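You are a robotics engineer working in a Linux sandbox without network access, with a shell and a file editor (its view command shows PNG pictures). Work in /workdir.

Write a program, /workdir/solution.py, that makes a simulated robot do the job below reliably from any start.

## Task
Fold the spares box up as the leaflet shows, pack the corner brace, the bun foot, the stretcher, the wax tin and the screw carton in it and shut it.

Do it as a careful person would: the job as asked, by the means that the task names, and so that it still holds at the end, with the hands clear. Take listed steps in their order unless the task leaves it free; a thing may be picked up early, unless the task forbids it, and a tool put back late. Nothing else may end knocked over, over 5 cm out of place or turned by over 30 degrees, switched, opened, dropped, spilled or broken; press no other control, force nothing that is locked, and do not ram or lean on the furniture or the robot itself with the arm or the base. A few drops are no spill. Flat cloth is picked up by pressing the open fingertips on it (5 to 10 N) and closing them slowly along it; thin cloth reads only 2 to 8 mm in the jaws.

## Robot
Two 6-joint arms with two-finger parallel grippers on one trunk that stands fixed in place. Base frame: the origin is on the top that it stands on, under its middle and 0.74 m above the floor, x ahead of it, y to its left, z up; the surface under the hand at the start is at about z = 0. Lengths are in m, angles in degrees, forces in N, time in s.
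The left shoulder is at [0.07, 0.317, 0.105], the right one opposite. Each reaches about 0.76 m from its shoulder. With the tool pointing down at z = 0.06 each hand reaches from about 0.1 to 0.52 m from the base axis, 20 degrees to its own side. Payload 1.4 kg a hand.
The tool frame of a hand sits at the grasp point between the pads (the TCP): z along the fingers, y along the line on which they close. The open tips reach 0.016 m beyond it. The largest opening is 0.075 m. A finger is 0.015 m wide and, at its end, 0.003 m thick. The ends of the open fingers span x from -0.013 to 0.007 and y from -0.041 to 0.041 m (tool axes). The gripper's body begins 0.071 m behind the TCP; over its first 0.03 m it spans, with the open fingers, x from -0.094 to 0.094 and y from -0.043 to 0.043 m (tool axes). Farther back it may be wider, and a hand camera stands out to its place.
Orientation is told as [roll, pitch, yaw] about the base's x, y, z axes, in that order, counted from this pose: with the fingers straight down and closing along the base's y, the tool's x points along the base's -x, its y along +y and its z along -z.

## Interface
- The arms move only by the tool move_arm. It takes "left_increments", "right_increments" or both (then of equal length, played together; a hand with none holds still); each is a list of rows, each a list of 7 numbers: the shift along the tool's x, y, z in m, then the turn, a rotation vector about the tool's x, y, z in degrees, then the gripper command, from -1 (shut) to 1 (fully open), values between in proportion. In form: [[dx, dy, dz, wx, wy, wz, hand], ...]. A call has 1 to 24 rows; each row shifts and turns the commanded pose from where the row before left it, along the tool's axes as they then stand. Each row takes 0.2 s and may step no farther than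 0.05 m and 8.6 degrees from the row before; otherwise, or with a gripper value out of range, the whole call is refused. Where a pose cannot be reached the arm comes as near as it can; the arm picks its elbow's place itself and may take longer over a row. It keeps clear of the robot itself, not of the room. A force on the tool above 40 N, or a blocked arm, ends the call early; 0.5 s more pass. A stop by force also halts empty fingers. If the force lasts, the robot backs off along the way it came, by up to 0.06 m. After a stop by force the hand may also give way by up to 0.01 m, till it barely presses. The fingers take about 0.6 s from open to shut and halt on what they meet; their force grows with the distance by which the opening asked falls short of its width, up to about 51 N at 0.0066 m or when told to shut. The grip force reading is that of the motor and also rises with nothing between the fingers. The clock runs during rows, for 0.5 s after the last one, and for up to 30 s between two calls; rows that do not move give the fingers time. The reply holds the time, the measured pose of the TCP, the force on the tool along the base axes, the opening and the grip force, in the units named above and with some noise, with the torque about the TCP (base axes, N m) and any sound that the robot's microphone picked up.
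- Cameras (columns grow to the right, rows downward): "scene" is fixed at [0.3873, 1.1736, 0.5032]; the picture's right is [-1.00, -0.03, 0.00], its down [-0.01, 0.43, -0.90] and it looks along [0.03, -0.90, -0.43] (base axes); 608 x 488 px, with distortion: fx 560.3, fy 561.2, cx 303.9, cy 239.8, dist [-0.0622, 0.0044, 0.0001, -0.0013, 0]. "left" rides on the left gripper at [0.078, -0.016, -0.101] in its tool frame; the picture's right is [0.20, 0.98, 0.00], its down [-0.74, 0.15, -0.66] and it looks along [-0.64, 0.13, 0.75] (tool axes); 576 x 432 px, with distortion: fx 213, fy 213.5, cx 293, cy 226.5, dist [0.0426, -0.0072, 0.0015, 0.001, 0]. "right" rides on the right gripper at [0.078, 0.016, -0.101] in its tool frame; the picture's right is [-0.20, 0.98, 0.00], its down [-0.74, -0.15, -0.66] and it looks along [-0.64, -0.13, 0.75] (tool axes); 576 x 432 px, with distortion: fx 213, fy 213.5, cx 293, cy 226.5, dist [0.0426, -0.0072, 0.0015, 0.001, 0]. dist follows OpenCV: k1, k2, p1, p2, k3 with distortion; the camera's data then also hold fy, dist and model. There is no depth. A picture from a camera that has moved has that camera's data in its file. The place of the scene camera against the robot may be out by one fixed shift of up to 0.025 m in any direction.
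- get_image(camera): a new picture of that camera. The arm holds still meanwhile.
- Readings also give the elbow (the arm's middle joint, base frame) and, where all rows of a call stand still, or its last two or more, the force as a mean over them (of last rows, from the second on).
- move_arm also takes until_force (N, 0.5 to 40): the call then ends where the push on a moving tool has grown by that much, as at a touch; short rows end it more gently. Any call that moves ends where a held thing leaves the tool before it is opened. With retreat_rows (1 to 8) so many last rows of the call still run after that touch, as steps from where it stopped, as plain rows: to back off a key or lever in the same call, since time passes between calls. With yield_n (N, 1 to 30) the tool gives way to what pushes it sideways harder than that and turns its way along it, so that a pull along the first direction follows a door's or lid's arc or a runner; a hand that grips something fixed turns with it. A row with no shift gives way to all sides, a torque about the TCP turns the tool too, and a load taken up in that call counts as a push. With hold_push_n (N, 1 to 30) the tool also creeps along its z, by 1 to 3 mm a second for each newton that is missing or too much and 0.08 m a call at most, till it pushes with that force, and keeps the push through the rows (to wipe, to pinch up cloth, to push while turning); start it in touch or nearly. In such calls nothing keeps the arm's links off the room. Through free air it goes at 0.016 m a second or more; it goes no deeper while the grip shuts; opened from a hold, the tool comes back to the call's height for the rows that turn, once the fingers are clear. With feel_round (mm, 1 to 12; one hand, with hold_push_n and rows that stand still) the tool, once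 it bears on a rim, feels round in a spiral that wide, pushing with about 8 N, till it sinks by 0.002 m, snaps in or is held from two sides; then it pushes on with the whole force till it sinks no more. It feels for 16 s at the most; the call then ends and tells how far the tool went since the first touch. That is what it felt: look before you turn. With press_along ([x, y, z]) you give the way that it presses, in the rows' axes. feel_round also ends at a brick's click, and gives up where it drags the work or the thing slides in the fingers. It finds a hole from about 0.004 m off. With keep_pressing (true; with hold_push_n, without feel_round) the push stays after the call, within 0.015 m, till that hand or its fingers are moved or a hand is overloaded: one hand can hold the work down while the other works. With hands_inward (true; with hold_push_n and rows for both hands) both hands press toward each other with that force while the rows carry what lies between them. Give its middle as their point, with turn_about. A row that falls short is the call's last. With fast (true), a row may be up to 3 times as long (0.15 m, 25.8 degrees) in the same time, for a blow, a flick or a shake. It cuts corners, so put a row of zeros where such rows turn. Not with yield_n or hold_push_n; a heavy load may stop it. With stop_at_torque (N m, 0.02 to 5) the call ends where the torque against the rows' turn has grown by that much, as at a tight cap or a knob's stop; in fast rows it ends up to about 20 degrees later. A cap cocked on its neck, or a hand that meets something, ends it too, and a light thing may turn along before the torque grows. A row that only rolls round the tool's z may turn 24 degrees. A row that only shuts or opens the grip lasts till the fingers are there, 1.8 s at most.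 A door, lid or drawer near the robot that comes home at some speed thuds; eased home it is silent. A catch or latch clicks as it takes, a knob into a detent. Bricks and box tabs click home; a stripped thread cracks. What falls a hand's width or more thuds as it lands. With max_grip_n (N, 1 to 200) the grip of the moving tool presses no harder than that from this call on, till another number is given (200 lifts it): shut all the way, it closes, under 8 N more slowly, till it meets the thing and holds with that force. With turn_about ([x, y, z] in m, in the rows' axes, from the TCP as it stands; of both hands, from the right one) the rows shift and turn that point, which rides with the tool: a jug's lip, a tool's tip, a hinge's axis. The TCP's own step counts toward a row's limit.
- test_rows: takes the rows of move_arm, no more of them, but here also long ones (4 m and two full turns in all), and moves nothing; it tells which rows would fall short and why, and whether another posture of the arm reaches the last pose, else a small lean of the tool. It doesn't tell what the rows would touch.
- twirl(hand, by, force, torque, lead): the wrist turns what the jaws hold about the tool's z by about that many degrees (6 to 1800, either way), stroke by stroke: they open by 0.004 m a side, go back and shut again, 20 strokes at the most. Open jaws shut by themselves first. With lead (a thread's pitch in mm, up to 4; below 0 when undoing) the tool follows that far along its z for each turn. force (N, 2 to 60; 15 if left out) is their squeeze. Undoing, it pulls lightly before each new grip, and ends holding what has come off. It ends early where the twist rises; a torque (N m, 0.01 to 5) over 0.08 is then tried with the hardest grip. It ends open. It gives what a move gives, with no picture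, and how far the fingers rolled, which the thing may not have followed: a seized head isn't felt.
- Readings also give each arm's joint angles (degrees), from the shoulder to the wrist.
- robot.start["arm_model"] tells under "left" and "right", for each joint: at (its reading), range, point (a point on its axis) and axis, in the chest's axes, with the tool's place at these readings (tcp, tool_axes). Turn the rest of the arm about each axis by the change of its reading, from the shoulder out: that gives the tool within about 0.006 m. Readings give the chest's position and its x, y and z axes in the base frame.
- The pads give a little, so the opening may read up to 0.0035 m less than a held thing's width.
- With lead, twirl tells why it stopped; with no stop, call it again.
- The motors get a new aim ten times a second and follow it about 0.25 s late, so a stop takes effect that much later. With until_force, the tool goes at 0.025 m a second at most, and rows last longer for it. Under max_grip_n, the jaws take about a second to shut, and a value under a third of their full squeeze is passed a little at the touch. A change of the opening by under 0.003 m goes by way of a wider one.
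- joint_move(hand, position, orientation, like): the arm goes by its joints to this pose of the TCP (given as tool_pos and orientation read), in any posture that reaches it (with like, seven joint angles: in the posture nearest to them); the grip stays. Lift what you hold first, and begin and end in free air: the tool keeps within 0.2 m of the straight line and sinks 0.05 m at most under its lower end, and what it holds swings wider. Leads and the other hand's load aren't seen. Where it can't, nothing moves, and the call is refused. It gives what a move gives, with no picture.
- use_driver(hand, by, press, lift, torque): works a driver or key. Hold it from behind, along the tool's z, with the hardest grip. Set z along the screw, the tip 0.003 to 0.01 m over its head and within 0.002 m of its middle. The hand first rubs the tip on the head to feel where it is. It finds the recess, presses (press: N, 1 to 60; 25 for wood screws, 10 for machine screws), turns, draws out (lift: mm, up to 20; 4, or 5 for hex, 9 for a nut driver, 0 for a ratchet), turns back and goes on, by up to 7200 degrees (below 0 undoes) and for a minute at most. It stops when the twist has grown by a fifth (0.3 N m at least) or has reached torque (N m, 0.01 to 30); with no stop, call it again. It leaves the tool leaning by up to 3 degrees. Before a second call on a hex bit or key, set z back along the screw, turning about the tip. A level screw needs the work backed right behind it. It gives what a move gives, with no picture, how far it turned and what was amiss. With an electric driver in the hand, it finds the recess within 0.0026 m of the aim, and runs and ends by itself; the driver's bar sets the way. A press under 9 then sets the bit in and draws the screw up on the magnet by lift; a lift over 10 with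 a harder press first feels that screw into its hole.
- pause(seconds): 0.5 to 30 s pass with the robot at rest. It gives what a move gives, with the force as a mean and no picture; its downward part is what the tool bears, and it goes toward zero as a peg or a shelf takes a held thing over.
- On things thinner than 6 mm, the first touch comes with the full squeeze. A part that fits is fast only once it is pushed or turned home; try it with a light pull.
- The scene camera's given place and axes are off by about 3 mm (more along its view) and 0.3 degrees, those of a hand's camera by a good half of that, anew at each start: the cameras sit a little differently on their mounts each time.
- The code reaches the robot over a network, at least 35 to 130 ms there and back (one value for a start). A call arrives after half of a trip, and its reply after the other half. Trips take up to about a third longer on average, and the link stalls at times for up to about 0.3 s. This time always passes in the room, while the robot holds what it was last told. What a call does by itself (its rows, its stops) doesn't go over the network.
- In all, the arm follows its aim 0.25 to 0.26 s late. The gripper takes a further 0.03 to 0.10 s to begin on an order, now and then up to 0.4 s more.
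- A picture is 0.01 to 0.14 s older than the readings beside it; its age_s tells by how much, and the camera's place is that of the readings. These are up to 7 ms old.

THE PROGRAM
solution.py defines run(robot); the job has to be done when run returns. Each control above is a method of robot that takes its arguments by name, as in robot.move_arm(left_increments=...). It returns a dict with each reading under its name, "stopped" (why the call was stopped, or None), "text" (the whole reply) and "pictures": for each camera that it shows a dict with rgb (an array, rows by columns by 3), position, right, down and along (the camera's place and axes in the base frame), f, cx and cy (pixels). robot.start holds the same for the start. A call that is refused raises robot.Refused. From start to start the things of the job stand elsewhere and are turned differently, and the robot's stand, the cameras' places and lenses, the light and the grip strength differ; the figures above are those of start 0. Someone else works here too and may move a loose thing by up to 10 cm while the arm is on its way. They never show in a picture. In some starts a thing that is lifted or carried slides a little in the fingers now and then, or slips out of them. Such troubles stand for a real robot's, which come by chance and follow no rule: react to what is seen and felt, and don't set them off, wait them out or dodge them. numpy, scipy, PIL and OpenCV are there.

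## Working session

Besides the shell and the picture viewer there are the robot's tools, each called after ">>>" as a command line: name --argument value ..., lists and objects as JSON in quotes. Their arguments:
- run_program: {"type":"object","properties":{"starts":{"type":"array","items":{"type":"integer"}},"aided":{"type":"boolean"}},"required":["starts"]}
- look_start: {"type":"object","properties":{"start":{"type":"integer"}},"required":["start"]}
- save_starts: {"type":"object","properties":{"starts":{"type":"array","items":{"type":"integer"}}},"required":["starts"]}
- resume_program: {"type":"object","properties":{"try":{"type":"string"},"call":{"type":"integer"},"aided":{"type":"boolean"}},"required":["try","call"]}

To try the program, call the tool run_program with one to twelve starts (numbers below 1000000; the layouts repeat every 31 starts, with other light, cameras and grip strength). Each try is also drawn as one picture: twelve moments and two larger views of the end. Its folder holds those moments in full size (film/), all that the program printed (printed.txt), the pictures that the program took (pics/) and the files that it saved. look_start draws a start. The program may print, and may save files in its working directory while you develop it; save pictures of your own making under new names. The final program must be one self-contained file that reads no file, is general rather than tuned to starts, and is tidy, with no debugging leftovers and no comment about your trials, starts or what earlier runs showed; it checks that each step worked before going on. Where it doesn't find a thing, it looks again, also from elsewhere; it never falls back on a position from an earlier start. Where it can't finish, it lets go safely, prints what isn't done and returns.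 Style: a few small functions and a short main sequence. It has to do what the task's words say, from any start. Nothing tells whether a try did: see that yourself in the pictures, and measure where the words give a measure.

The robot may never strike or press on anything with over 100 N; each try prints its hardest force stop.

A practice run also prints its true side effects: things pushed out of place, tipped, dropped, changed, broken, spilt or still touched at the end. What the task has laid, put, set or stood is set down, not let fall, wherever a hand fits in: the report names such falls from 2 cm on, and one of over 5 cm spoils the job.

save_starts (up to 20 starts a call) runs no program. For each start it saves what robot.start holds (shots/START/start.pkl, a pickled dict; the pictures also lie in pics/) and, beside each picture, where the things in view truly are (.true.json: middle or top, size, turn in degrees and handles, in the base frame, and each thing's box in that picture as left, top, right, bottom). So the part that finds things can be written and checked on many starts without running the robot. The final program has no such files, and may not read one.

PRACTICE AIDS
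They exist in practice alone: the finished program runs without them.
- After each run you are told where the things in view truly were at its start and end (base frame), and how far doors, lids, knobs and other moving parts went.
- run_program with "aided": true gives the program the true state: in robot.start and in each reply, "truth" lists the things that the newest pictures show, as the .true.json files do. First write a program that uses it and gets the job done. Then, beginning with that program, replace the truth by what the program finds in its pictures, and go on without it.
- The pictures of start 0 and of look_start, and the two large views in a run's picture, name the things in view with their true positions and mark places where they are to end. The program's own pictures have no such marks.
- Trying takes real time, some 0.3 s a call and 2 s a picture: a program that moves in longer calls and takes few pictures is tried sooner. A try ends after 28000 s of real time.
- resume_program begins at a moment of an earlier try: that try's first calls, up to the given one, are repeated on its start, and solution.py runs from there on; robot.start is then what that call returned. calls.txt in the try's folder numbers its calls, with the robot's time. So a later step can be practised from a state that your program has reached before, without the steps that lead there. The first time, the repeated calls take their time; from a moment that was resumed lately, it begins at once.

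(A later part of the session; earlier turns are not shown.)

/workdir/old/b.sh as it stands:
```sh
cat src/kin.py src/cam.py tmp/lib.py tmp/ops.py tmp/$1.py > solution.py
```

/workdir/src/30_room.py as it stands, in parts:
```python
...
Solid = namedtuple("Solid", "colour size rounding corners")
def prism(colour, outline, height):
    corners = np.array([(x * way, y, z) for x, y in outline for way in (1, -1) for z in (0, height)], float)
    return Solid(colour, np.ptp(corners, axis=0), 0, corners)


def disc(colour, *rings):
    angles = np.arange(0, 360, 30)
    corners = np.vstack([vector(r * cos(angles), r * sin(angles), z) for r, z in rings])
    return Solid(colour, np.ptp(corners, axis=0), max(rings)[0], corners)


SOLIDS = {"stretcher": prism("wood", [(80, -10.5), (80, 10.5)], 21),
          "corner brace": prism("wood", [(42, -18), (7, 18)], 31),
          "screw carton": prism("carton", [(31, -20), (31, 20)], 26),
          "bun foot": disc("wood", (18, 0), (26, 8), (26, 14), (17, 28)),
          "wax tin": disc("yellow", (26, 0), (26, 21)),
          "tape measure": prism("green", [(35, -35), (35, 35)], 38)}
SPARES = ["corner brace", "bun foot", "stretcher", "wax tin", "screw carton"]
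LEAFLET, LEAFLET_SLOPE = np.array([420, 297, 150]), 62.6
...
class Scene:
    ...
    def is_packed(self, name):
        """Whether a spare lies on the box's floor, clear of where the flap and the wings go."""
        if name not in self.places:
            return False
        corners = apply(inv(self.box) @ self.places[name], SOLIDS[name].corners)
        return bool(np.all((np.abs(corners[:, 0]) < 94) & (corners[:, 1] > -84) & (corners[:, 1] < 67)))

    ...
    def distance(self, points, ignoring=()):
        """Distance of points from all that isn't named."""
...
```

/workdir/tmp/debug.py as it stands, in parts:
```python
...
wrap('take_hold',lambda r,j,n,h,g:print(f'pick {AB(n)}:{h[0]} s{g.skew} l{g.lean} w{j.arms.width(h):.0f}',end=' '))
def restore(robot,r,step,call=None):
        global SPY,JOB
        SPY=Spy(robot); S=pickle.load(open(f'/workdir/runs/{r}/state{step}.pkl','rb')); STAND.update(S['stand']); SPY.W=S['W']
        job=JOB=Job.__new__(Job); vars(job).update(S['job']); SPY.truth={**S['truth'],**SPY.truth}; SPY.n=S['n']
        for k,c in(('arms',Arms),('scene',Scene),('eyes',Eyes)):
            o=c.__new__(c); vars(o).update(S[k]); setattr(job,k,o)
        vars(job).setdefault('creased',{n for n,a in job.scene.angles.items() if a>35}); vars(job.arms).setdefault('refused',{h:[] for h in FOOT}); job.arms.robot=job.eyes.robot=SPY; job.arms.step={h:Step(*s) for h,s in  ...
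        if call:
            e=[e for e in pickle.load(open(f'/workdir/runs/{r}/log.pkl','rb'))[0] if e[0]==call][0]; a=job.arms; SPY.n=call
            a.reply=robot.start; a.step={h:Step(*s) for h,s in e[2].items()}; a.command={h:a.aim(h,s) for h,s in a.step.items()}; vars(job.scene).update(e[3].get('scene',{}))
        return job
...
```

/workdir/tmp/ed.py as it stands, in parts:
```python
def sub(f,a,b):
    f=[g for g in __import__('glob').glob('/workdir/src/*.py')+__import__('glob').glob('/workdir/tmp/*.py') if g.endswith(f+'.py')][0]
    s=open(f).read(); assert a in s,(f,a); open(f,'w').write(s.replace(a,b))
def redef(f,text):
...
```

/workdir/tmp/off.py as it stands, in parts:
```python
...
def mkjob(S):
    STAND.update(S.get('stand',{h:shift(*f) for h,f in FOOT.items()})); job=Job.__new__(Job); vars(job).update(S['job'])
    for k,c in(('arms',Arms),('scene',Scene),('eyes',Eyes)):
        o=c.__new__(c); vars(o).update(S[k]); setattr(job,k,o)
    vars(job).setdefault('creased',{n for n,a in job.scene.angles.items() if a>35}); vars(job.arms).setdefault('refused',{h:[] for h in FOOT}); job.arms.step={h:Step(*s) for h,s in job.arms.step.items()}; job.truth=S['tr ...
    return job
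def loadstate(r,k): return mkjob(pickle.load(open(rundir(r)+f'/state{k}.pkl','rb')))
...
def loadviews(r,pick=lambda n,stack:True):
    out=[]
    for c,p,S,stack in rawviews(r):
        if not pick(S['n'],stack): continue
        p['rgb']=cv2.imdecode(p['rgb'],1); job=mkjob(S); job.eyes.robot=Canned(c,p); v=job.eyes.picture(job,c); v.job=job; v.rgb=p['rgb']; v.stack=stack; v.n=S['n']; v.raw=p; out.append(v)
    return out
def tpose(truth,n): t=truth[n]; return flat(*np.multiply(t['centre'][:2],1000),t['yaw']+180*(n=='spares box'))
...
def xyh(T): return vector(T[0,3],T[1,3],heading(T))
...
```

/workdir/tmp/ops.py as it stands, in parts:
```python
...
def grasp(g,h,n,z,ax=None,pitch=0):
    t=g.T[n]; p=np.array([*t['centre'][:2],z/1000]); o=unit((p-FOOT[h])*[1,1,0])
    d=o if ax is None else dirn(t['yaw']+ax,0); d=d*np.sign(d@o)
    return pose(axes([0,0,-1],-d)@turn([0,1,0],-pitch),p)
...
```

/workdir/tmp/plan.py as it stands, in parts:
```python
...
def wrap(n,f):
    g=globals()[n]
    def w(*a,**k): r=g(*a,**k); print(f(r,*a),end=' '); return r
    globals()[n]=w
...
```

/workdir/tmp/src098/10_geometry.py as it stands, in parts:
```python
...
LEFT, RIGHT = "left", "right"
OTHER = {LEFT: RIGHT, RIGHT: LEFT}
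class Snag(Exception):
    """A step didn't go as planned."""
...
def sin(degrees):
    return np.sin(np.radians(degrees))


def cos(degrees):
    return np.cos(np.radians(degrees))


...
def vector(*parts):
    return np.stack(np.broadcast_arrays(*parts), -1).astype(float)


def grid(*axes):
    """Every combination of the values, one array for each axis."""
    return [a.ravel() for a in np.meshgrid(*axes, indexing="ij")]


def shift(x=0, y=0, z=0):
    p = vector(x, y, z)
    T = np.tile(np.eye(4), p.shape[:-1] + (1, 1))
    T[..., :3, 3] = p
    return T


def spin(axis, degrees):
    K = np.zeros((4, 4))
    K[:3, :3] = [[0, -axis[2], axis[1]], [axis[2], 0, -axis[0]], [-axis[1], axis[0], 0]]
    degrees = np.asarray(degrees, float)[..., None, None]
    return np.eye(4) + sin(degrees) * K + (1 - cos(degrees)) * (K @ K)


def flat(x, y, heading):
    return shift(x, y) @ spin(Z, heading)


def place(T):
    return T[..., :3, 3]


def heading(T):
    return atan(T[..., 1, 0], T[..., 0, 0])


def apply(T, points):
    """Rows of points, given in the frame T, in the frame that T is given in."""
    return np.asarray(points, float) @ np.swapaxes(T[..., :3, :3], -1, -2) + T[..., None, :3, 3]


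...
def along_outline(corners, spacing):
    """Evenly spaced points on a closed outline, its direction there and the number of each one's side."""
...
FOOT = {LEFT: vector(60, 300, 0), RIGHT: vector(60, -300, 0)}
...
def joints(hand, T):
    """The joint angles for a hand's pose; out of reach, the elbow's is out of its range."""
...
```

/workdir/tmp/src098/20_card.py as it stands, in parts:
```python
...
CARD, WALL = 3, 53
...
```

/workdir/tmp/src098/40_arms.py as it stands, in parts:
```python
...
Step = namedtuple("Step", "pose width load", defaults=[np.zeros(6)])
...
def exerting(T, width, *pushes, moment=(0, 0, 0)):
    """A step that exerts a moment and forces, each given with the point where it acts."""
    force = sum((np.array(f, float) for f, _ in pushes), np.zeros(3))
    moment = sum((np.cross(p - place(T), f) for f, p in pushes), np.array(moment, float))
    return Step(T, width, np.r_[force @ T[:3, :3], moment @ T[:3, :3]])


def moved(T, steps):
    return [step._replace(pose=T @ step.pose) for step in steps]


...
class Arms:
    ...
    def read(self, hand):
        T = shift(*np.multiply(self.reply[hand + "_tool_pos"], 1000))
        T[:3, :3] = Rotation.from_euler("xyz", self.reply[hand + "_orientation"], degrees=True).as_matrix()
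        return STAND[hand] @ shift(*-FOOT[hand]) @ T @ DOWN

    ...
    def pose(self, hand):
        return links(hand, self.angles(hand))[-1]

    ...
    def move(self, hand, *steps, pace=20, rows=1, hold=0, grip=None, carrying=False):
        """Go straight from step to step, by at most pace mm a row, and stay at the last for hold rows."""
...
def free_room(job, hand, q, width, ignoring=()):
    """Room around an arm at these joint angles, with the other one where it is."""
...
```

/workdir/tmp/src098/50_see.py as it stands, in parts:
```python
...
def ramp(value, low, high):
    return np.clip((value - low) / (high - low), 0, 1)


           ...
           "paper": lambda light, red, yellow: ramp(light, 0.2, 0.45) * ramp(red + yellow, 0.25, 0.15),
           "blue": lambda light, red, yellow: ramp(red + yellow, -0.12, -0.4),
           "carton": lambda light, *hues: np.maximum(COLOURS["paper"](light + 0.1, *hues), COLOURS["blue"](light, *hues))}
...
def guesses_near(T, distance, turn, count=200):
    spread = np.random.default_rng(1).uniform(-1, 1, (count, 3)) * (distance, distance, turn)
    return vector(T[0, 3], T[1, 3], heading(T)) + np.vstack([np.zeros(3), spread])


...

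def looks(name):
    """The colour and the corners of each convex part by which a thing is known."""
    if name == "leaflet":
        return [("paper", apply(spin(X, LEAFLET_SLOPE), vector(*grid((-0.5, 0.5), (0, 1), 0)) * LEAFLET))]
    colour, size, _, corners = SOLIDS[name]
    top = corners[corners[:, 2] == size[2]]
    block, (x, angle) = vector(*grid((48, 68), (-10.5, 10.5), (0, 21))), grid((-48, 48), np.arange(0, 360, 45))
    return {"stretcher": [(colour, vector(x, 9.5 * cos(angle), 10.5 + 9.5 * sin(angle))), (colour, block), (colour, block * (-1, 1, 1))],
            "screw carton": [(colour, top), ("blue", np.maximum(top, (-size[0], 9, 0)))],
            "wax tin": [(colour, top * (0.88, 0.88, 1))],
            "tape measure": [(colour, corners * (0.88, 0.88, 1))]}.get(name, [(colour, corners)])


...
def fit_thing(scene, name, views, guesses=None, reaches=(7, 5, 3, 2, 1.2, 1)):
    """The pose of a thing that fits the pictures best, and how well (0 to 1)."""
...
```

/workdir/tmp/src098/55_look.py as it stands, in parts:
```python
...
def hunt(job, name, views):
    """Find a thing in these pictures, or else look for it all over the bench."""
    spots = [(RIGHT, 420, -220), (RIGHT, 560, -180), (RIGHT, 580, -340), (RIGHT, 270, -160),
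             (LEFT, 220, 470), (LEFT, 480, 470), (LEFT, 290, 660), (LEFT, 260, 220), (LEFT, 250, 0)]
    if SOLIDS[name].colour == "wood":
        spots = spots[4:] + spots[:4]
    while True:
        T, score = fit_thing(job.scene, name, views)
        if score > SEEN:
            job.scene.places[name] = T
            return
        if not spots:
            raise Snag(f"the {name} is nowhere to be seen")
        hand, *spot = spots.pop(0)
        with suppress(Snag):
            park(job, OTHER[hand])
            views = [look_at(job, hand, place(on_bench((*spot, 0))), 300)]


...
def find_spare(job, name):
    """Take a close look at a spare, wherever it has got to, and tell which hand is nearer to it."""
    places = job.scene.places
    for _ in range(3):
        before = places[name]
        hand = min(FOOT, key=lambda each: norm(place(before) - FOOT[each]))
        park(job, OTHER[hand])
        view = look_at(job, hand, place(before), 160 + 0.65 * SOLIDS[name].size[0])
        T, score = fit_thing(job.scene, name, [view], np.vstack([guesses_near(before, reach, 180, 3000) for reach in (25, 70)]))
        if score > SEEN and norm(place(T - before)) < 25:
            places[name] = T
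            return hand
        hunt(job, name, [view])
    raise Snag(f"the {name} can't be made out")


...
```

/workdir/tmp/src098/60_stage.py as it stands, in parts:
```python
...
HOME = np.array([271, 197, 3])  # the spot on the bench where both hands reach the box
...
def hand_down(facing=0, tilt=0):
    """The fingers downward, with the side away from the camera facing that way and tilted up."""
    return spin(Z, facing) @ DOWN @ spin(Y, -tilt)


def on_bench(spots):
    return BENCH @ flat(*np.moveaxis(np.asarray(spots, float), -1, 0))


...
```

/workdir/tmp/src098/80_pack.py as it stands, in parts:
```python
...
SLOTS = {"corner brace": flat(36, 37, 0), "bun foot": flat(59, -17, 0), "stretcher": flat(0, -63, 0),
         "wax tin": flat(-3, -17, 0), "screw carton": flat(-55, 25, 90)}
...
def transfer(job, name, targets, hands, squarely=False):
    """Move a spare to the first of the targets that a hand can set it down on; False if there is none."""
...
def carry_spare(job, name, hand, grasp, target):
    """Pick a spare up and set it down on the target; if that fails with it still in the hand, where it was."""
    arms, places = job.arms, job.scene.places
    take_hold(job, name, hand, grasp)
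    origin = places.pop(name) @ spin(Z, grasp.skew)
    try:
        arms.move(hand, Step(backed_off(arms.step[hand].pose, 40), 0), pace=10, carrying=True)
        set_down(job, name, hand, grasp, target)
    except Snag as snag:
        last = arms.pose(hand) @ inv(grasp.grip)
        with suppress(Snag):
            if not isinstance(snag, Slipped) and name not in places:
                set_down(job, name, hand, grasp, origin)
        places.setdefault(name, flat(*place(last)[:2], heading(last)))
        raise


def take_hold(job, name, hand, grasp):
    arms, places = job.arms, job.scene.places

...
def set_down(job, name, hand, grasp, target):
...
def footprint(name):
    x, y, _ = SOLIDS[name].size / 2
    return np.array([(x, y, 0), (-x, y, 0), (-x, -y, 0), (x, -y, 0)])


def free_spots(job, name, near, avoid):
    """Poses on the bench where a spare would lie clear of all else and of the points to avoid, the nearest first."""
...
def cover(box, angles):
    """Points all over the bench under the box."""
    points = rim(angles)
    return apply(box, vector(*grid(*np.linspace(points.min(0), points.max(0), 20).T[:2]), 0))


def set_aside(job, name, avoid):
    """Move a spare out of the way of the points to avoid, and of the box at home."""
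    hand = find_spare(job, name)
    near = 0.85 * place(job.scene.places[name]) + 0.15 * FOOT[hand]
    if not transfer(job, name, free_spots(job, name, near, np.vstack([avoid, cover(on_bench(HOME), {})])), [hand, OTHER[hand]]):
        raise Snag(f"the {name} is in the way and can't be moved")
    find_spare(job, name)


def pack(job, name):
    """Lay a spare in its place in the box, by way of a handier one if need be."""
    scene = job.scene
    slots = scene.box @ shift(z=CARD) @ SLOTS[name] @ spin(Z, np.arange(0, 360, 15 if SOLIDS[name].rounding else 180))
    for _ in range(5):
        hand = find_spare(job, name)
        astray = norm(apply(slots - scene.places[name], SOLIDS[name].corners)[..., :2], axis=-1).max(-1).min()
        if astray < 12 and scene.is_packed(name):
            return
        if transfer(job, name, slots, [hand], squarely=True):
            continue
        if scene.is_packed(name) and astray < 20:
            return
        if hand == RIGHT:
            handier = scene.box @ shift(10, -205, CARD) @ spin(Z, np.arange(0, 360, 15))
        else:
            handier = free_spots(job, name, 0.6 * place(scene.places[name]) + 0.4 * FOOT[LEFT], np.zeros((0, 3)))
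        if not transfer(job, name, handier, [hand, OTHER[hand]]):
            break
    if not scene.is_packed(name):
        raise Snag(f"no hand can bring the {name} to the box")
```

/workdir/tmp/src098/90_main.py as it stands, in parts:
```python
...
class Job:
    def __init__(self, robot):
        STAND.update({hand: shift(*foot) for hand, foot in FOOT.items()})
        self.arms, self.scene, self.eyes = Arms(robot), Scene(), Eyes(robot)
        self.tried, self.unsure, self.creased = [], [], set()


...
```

View /workdir/tmp/a.png

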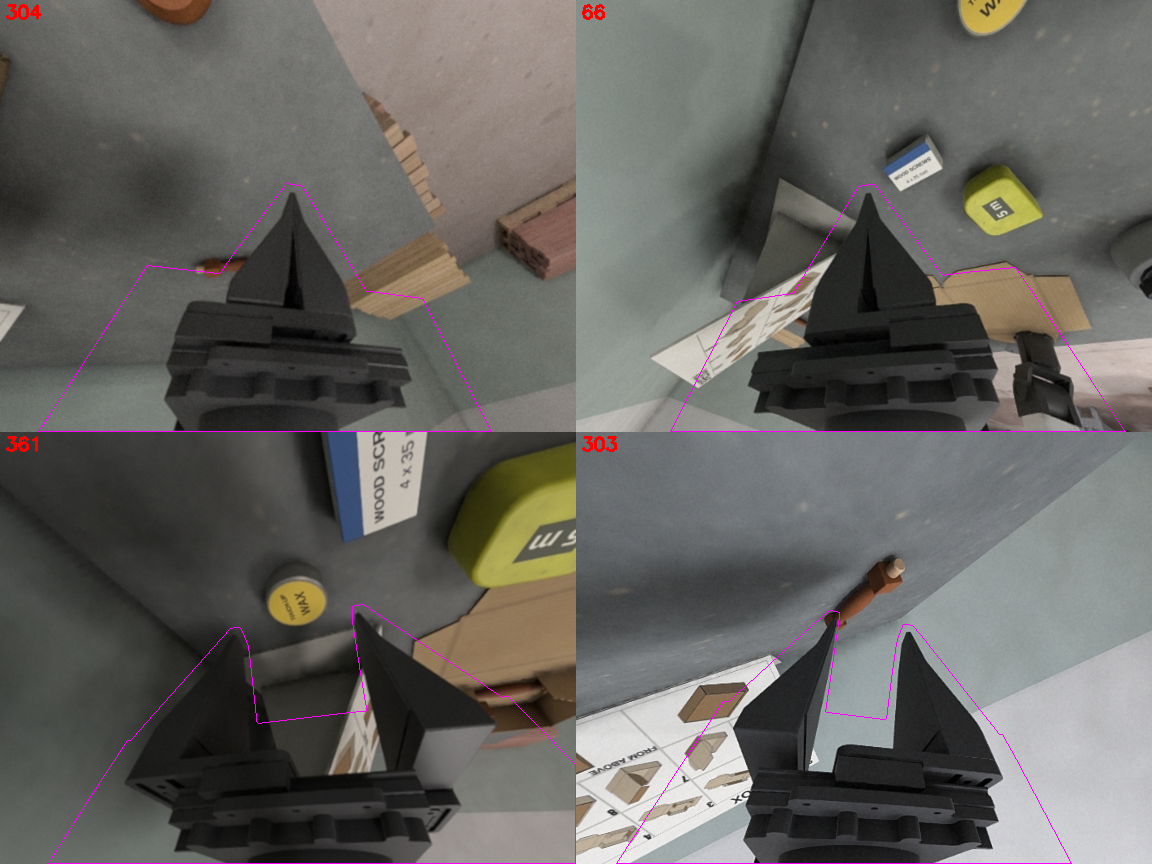

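```bash
cd /workdir && cp -r src tmp/src100 && python3 - <<'E'
import sys; sys.path.insert(0,'tmp')
from ed import *
sub('30_room','''SPARES = [''','''FACES = {name: [solid] for name, solid in SOLIDS.items()}  # the ways in which a thing can lie after a fall
FACES["corner brace"] += [prism("wood", (42, -15.5, 0), (42, 15.5, 0), (7, -15.5, 36), (7, 15.5, 36))]
FACES["screw carton"] += [prism("paper", (31, -20, 26), (31, 20, 26)), prism("paper", (31, -13, 40), (31, 13, 40))]
FACES["wax tin"] += [disc("metal", (26, 0), (26, 21))]
SPARES = [''')
redef('30_room','''def prism(colour, *half_top):
    corners = np.unique([(x * way, y, z) for x, y, top in half_top for way in (1.0, -1.0) for z in (0, top)], axis=0)
    return Solid(colour, np.ptp(corners, axis=0), 0, corners)''')
sub('30_room','[(80, -10.5), (80, 10.5)], 21)','(80, -10.5, 21), (80, 10.5, 21))')
sub('30_room','[(42, -18), (7, 18)], 31)','(42, -18, 31), (7, 18, 31))')
sub('30_room','[(31, -20), (31, 20)], 26)','(31, -20, 26), (31, 20, 26))')
sub('30_room','[(35, -35), (35, 35)], 38)','(35, -35, 38), (35, 35, 38))')
sub('50_see','''           "blue": lambda''','''           "metal": lambda light, red, yellow: ramp(red + yellow, 0.3, 0.12),
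           "blue": lambda''')
redef('50_see','''def looks(name):
    """The colour and the corners of each convex part by which a thing is known."""
    if name == "leaflet":
        return [("paper", apply(spin(X, LEAFLET_SLOPE), vector(*grid((-0.5, 0.5), (0, 1), 0)) * LEAFLET))]
    colour, size, _, corners = SOLIDS[name]
    if name == "stretcher":
        block, (x, angle) = vector(*grid((48, 68), (-10.5, 10.5), (0, 21))), grid((-48, 48), np.arange(0, 360, 45))
        return [(colour, vector(x, 9.5 * cos(angle), 10.5 + 9.5 * sin(angle))), (colour, block), (colour, block * (-1, 1, 1))]
    top = corners[corners[:, 2] == size[2]]
    if colour == "carton":
        return [(colour, top), ("blue", np.maximum(top, (-size[0], 9, 0)))]
    return [(colour, {"wood": corners, "green": corners * (0.88, 0.88, 1), "yellow": top * (0.88, 0.88, 1)}.get(colour, top))]''')
s=open('src/50_see.py').read().rstrip('\n')+'''


def recognise(job, name, views, guesses=None):
    """Fit a thing; one that has fallen may lie on another face, or lean and fit less well."""
    if not job.fallen.get(name):
        return fit_thing(job.scene, name, views, guesses)
    fits = []
    for solid in FACES[name]:
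        SOLIDS[name] = solid
        fits.append(fit_thing(job.scene, name, views, guesses))
    best = np.argmax([score - 0.15 * bool(k) for k, (_, score) in enumerate(fits)])
    SOLIDS[name] = FACES[name][best]
    return fits[best][0], fits[best][1] + 0.1


'''
open('src/50_see.py','w').write(s)
sub('55_look','T, score = fit_thing(job.scene, name, views)\n','T, score = recognise(job, name, views)\n')
sub('55_look','T, score = fit_thing(job.scene, name, [view], np.vstack','T, score = recognise(job, name, [view], np.vstack')
sub('90_main','self.tried, self.unsure, self.creased = [], [], set()','''self.tried, self.unsure, self.creased = [], [], set()
        self.fallen = {}  # for each spare that has slipped, whether it still lies as it fell''')
sub('80_pack','''        last = arms.pose(hand) @ inv(grasp.grip)
        with suppress(Snag):
            if not isinstance(snag, Slipped) and name not in places:
                set_down(job, name, hand, grasp, origin)
        places.setdefault(name, flat(*place(last)[:2], heading(last)))
        raise''','''        with suppress(Snag):
            if not isinstance(snag, Slipped) and name not in places:
                set_down(job, name, hand, grasp, origin)
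        if name not in places:
            last = arms.pose(hand) @ inv(grasp.grip)
            places[name], job.fallen[name] = flat(*place(last)[:2], heading(last)), True
        raise
    if name in job.fallen:
        job.fallen[name] = False''')
redef('80_pack','''def set_aside(job, name, avoid):
    """Move a spare out of the way of the points to avoid, and of the box at home."""
    hand = find_spare(job, name)
    near = 0.85 * place(job.scene.places[name]) + 0.15 * FOOT[hand]
    if not transfer(job, name, free_spots(job, name, near, np.vstack([avoid, cover(on_bench(HOME), {})])), [hand, OTHER[hand]]):
        drag(job, name, hand)
        raise Snag(f"the {name} is in the way and can't be gripped")
    find_spare(job, name)


def slides(scene, name, hand):
    """Shifts that bring a spare, past all else, to more room and easier reach; the best first."""
    far, bearing = grid((25, 55, 100), np.arange(0, 360, 15))
    ways = np.linspace(0, vector(far * cos(bearing), far * sin(bearing), 0), 11)
    points = ways[..., None, :] + apply(scene.places[name], along_outline(footprint(name), 15)[0])
    room = np.minimum(scene.distance(points + 10 * Z, [name, "box"]), scene.distance(points + WALL * Z, SPARES))
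    merit = 2 * np.minimum(room.min(-1), 35) - np.maximum(np.abs(norm(points.mean(-2) - FOOT[hand], axis=-1) - 350), 80)
    gain = (merit[-1] - merit[0]) * (room >= np.minimum(room[0] - 2, 8)).all((0, 2))
    return [ways[-1, k] for k in np.argsort(-gain) if gain[k] > 10]


def drag(job, name, hand):
    """Slide a spare to where it can be gripped, with the shut fingertips pressed on its top; False if that can't be done."""
    places, (length, _, tall) = job.scene.places, SOLIDS[name].size
    along, facing, tilt, roll = grid([0, -58, 58] if length > 100 else [0], np.arange(0, 360, 15), np.arange(0, 66, 13), (0, 90, -90))
    poses = shift(*apply(places[name], vector(along, 0, tall)).T) @ hand_down(facing, tilt) @ spin(Z, roll)
    for way in slides(job.scene, name, hand)[:10]:
        unit = way / norm(way)
        offsets = 30 * Z, 0 * Z, way / 2, way, way + 30 * Z
        room = np.min([free_room(job, hand, joints(hand, shift(*offset - 5 * unit) @ poses), 0, [name, "bench"]) for offset in offsets], axis=0)
        if room.max() > 2:
            T = shift(*-5 * unit) @ poses[np.argmax(np.minimum(room, 28) + np.abs(along) / 30 - tilt / 30)]
            over, on = Step(shift(z=30) @ T, 0), Step(T, 0)
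            pressing, pulling = (exerting(T, 0, (pull * unit - 5 * Z, place(T))) for pull in (0, 2))
            travel(job, hand, over.pose, 0)
            job.arms.move(hand, on, pressing, pulling, *moved(shift(*way), [pulling, pressing, on, over]), pace=5, rows=5)
            places[name] = shift(*way) @ places[name]
            return True
    return False


def lay_in(job, name):
    """Lay a spare in its place in the box, by way of a handier one if need be."""
    scene = job.scene
    slots = scene.box @ shift(z=CARD) @ SLOTS[name] @ spin(Z, np.arange(0, 360, 15 if SOLIDS[name].rounding else 180))
    for moves in range(8):
        hand = find_spare(job, name)
        astray = norm(apply(slots - scene.places[name], SOLIDS[name].corners)[..., :2], axis=-1).max(-1).min()
        if astray < 12 and scene.is_packed(name) and not job.fallen.get(name):
            return
        if transfer(job, name, slots, [hand], squarely=True):
            continue
        if astray < 20 and scene.is_packed(name):
            return
        if hand == RIGHT:
            handier = scene.box @ shift(10, -205, CARD) @ spin(Z, np.arange(0, 360, 15))
        else:
            handier = free_spots(job, name, 0.6 * place(scene.places[name]) + 0.4 * FOOT[LEFT], np.zeros((0, 3)))
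        if not (transfer(job, name, handier, [hand], squarely=True) or (moves < 3 and drag(job, name, hand))
                or transfer(job, name, handier, [hand, OTHER[hand]])):
            break
    if not scene.is_packed(name):
        raise Snag(f"no hand can bring the {name} to the box")''')
redef('80_pack','''def pack(job, name):
    """Pack a spare; if it fell on the way, see again to those that it may have knocked."""
    lay_in(job, name)
    if name in job.fallen:
        for each in SPARES[:SPARES.index(name) + 1]:
            lay_in(job, each)''')
sub('debug',"vars(job).setdefault('creased'","vars(job).setdefault('fallen',{}); vars(job).setdefault('creased'")
sub('/off',"vars(job).setdefault('creased'","vars(job).setdefault('fallen',{}); vars(job).setdefault('creased'")
sub('debug',"def restore(","wrap('drag',lambda r,j,n,h:print(f'drag@{SPY.n}',r,end=' '))\nwrap('recognise',lambda r,j,n,*a:print(f'[{SOLIDS[n].colour}{SOLIDS[n].size[2]:.0f} {r[1]:.2f}]',end=' ') if j.fallen.get(n) else None)\ndef restore(")
E
tail -c 200 src/80_pack.py; cat > tmp/t.py <<'E'
exec(open('/workdir/tmp/off.py').read())
import time
for n,name in((409,'screw carton'),(407,'screw carton'),(395,'screw carton'),(376,'screw carton'),(371,'wax tin'),(300,'corner brace'),(298,'corner brace'),(287,'corner brace')):
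    for v in loadviews('99.25',lambda k,st:k==n):
        j=v.job; j.fallen={name:True}; T0=j.W@tpose(j.truth,name); j.scene.places[name]=T0
        T,s=recognise(j,name,[v],np.vstack([guesses_near(T0,r,180,3000) for r in(25,70)])); print(n,name,j.truth[name]['tilt'],SOLIDS[name].colour,SOLIDS[name].size,round(s,2),xyh(inv(T0)@T)); SOLIDS[name]=FACES[name][0]
class Stop(Exception): pass
def travel(job,hand,T,w): print('  at',place(T).round(),joints(hand,T).round()); raise Stop
for r,k,name,h in(('100.35',12,'stretcher','left'),('100.55',12,'stretcher','left'),('100.53',12,'stretcher','left'),('98.30',12,'stretcher','left'),('98.13',10,'corner brace','left'),('98.15',10,'corner brace','left'),('98.15',14,'screw carton','right'),('98.2',13,'wax tin','right')):
    j=loadstate(r,k); t=time.time(); print(r,name,np.round(slides(j.scene,name,h)[:1]),end='')
    try: print(drag(j,name,h))
    except Stop: pass
E
python3 tmp/t.py
```

```text
 fell on the way, see again to those that it may have knocked."""
    lay_in(job, name)
    if name in job.fallen:
        for each in SPARES[:SPARES.index(name) + 1]:
            lay_in(job, each)


409 screw carton 180 paper [62. 40. 26.] 1.01 [ 0.21 -0.03 -0.27]
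407 screw carton 180 paper [62. 40. 26.] 1.01 [ 0.7   0.52 -0.01]
395 screw carton 0 carton [62. 40. 26.] 1.01 [ 0.86 -0.97 -0.05]
376 screw carton 0 carton [62. 40. 26.] 0.94 [ 0.94  0.31 -0.1 ]
371 wax tin 0 yellow [52. 52. 21.] 1.01 [ 0.29 -1.2   9.8 ]
300 corner brace 90 wood [84. 36. 31.] 0.54 [ -18.39   -4.86 -172.73]
298 corner brace 90 wood [84. 36. 31.] 0.62 [-5.84 -1.82  0.13]
287 corner brace 0 wood [84. 36. 31.] 0.99 [ 1.07 -1.45  0.14]
100.35 stretcher [[-97. -26.   0.]]  at [717. 501.  51.] [ 17.  56.  59.  15. -13. 101.]
100.55 stretcher [[-97. -26.   0.]]  at [693. 520.  51.] [ 20.  49.  71.  11. -15. 103.]
100.53 stretcher [[-87. -50.   0.]]  at [585. 675.  51.] [ 36.  51.  57.  35. -13. 106.]
98.30 stretcher [[-97. -26.   0.]]  at [696. 529.  51.] [ 20.  55.  61.  14. -16. 103.]
98.13 corner brace [[-87.  50.   0.]]  at [703. 608.  61.] [ 29.  62.  45.  21.   1. -90.]
98.15 corner brace [[-100.    0.    0.]]  at [626. 501.  61.] [ 28.  49.  59.  37. -17. -67.]
98.15 screw carton [[97. 26.  0.]]  at [ 141. -220.   56.] [ 39. -17. 133.  76.  -7.  54.]
98.2 wax tin [[100.   0.   0.]]False
```

```bash
cd /workdir; ls; cat b.sh; cat x.sh; wc -l src/*; diff -r src tmp/src100 | head -300
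```

```text
b.sh
last.sh
mont.py
old
pics
runs
shots
solution.py
src
start0
tmp
x.sh
# b.sh CHEAT UNTIL [RUN STEP] : development build;  b.sh final
if [ "$1" = final ]; then cat src/*.py > solution.py; exit; fi
cat src/*.py tmp/debug.py > solution.py
echo "CHEAT=$1; UNTIL=$2; RESUME=None" >> solution.py
if [ -n "$3" ]; then r=$(basename $(ls -d runs/$3*|head -1)); echo "RESUME=('$r',$4)" >> solution.py; python3 -c "import pickle; print('$r call',pickle.load(open('runs/$r/state$4.pkl','rb'))['n'])"; fi
sh b.sh 1 None; cat tmp/$1.py >> solution.py
  180 src/10_geometry.py
   59 src/20_card.py
  161 src/30_room.py
  200 src/40_arms.py
  356 src/50_see.py
  154 src/55_look.py
  159 src/60_stage.py
  241 src/70_fold.py
  201 src/80_pack.py
  140 src/90_main.py
 1851 total
diff -r src/30_room.py tmp/src100/30_room.py
6,7c6,7
< def prism(colour, *half_top):
<     corners = np.unique([(x * way, y, z) for x, y, top in half_top for way in (1.0, -1.0) for z in (0, top)], axis=0)
---
> def prism(colour, outline, height):
>     corners = np.array([(x * way, y, z) for x, y in outline for way in (1, -1) for z in (0, height)], float)
17,19c17,19
< SOLIDS = {"stretcher": prism("wood", (80, -10.5, 21), (80, 10.5, 21)),
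<           "corner brace": prism("wood", (42, -18, 31), (7, 18, 31)),
<           "screw carton": prism("carton", (31, -20, 26), (31, 20, 26)),
---
> SOLIDS = {"stretcher": prism("wood", [(80, -10.5), (80, 10.5)], 21),
>           "corner brace": prism("wood", [(42, -18), (7, 18)], 31),
>           "screw carton": prism("carton", [(31, -20), (31, 20)], 26),
22,26c22
<           "tape measure": prism("green", (35, -35, 38), (35, 35, 38))}
< FACES = {name: [solid] for name, solid in SOLIDS.items()}  # the ways in which a thing can lie after a fall
< FACES["corner brace"] += [prism("wood", (42, -15.5, 0), (42, 15.5, 0), (7, -15.5, 36), (7, 15.5, 36))]
< FACES["screw carton"] += [prism("paper", (31, -20, 26), (31, 20, 26)), prism("paper", (31, -13, 40), (31, 13, 40))]
< FACES["wax tin"] += [disc("metal", (26, 0), (26, 21))]
---
>           "tape measure": prism("green", [(35, -35), (35, 35)], 38)}
diff -r src/50_see.py tmp/src100/50_see.py
13d12
<            "metal": lambda light, red, yellow: ramp(red + yellow, 0.3, 0.12),
284,286d282
<     if name == "stretcher":
<         block, (x, angle) = vector(*grid((48, 68), (-10.5, 10.5), (0, 21))), grid((-48, 48), np.arange(0, 360, 45))
<         return [(colour, vector(x, 9.5 * cos(angle), 10.5 + 9.5 * sin(angle))), (colour, block), (colour, block * (-1, 1, 1))]
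288,290c284,288
<     if colour == "carton":
<         return [(colour, top), ("blue", np.maximum(top, (-size[0], 9, 0)))]
<     return [(colour, {"wood": corners, "green": corners * (0.88, 0.88, 1), "yellow": top * (0.88, 0.88, 1)}.get(colour, top))]
---
>     block, (x, angle) = vector(*grid((48, 68), (-10.5, 10.5), (0, 21))), grid((-48, 48), np.arange(0, 360, 45))
>     return {"stretcher": [(colour, vector(x, 9.5 * cos(angle), 10.5 + 9.5 * sin(angle))), (colour, block), (colour, block * (-1, 1, 1))],
>             "screw carton": [(colour, top), ("blue", np.maximum(top, (-size[0], 9, 0)))],
>             "wax tin": [(colour, top * (0.88, 0.88, 1))],
>             "tape measure": [(colour, corners * (0.88, 0.88, 1))]}.get(name, [(colour, corners)])
342,354d339
< 
< 
< def recognise(job, name, views, guesses=None):
<     """Fit a thing; one that has fallen may lie on another face, or lean and fit less well."""
<     if not job.fallen.get(name):
<         return fit_thing(job.scene, name, views, guesses)
<     fits = []
<     for solid in FACES[name]:
<         SOLIDS[name] = solid
<         fits.append(fit_thing(job.scene, name, views, guesses))
<     best = np.argmax([score - 0.15 * bool(k) for k, (_, score) in enumerate(fits)])
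<     SOLIDS[name] = FACES[name][best]
<     return fits[best][0], fits[best][1] + 0.1
diff -r src/55_look.py tmp/src100/55_look.py
71c71
<         T, score = recognise(job, name, views)
---
>         T, score = fit_thing(job.scene, name, views)
101c101
<         T, score = recognise(job, name, [view], np.vstack([guesses_near(before, reach, 180, 3000) for reach in (25, 70)]))
---
>         T, score = fit_thing(job.scene, name, [view], np.vstack([guesses_near(before, reach, 180, 3000) for reach in (25, 70)]))
diff -r src/80_pack.py tmp/src100/80_pack.py
68a69
>         last = arms.pose(hand) @ inv(grasp.grip)
72,74c73
<         if name not in places:
<             last = arms.pose(hand) @ inv(grasp.grip)
<             places[name], job.fallen[name] = flat(*place(last)[:2], heading(last)), True
---
>         places.setdefault(name, flat(*place(last)[:2], heading(last)))
76,77d74
<     if name in job.fallen:
<         job.fallen[name] = False
134,135c131
<         drag(job, name, hand)
<         raise Snag(f"the {name} is in the way and can't be gripped")
---
>         raise Snag(f"the {name} is in the way and can't be moved")
139,170c135
< def slides(scene, name, hand):
<     """Shifts that bring a spare, past all else, to more room and easier reach; the best first."""
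<     far, bearing = grid((25, 55, 100), np.arange(0, 360, 15))
<     ways = np.linspace(0, vector(far * cos(bearing), far * sin(bearing), 0), 11)
<     points = ways[..., None, :] + apply(scene.places[name], along_outline(footprint(name), 15)[0])
<     room = np.minimum(scene.distance(points + 10 * Z, [name, "box"]), scene.distance(points + WALL * Z, SPARES))
<     merit = 2 * np.minimum(room.min(-1), 35) - np.maximum(np.abs(norm(points.mean(-2) - FOOT[hand], axis=-1) - 350), 80)
<     gain = (merit[-1] - merit[0]) * (room >= np.minimum(room[0] - 2, 8)).all((0, 2))
<     return [ways[-1, k] for k in np.argsort(-gain) if gain[k] > 10]
< 
< 
< def drag(job, name, hand):
<     """Slide a spare to where it can be gripped, with the shut fingertips pressed on its top; False if that can't be done."""
<     places, (length, _, tall) = job.scene.places, SOLIDS[name].size
<     along, facing, tilt, roll = grid([0, -58, 58] if length > 100 else [0], np.arange(0, 360, 15), np.arange(0, 66, 13), (0, 90, -90))
<     poses = shift(*apply(places[name], vector(along, 0, tall)).T) @ hand_down(facing, tilt) @ spin(Z, roll)
<     for way in slides(job.scene, name, hand)[:10]:
<         unit = way / norm(way)
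<         offsets = 30 * Z, 0 * Z, way / 2, way, way + 30 * Z
<         room = np.min([free_room(job, hand, joints(hand, shift(*offset - 5 * unit) @ poses), 0, [name, "bench"]) for offset in offsets], axis=0)
<         if room.max() > 2:
<             T = shift(*-5 * unit) @ poses[np.argmax(np.minimum(room, 28) + np.abs(along) / 30 - tilt / 30)]
<             over, on = Step(shift(z=30) @ T, 0), Step(T, 0)
<             pressing, pulling = (exerting(T, 0, (pull * unit - 5 * Z, place(T))) for pull in (0, 2))
<             travel(job, hand, over.pose, 0)
<             job.arms.move(hand, on, pressing, pulling, *moved(shift(*way), [pulling, pressing, on, over]), pace=5, rows=5)
<             places[name] = shift(*way) @ places[name]
<             return True
<     return False
< 
< 
< def lay_in(job, name):
---
> def pack(job, name):
174c139
<     for moves in range(8):
---
>     for _ in range(5):
177c142
<         if astray < 12 and scene.is_packed(name) and not job.fallen.get(name):
---
>         if astray < 12 and scene.is_packed(name):
181c146
<         if astray < 20 and scene.is_packed(name):
---
>         if scene.is_packed(name) and astray < 20:
187,188c152
<         if not (transfer(job, name, handier, [hand], squarely=True) or (moves < 3 and drag(job, name, hand))
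<                 or transfer(job, name, handier, [hand, OTHER[hand]])):
---
>         if not transfer(job, name, handier, [hand, OTHER[hand]]):
192,199d155
< 
< 
< def pack(job, name):
<     """Pack a spare; if it fell on the way, see again to those that it may have knocked."""
<     lay_in(job, name)
<     if name in job.fallen:
<         for each in SPARES[:SPARES.index(name) + 1]:
<             lay_in(job, each)
diff -r src/90_main.py tmp/src100/90_main.py
94d93
<         self.fallen = {}  # for each spare that has slipped, whether it still lies as it fell
```

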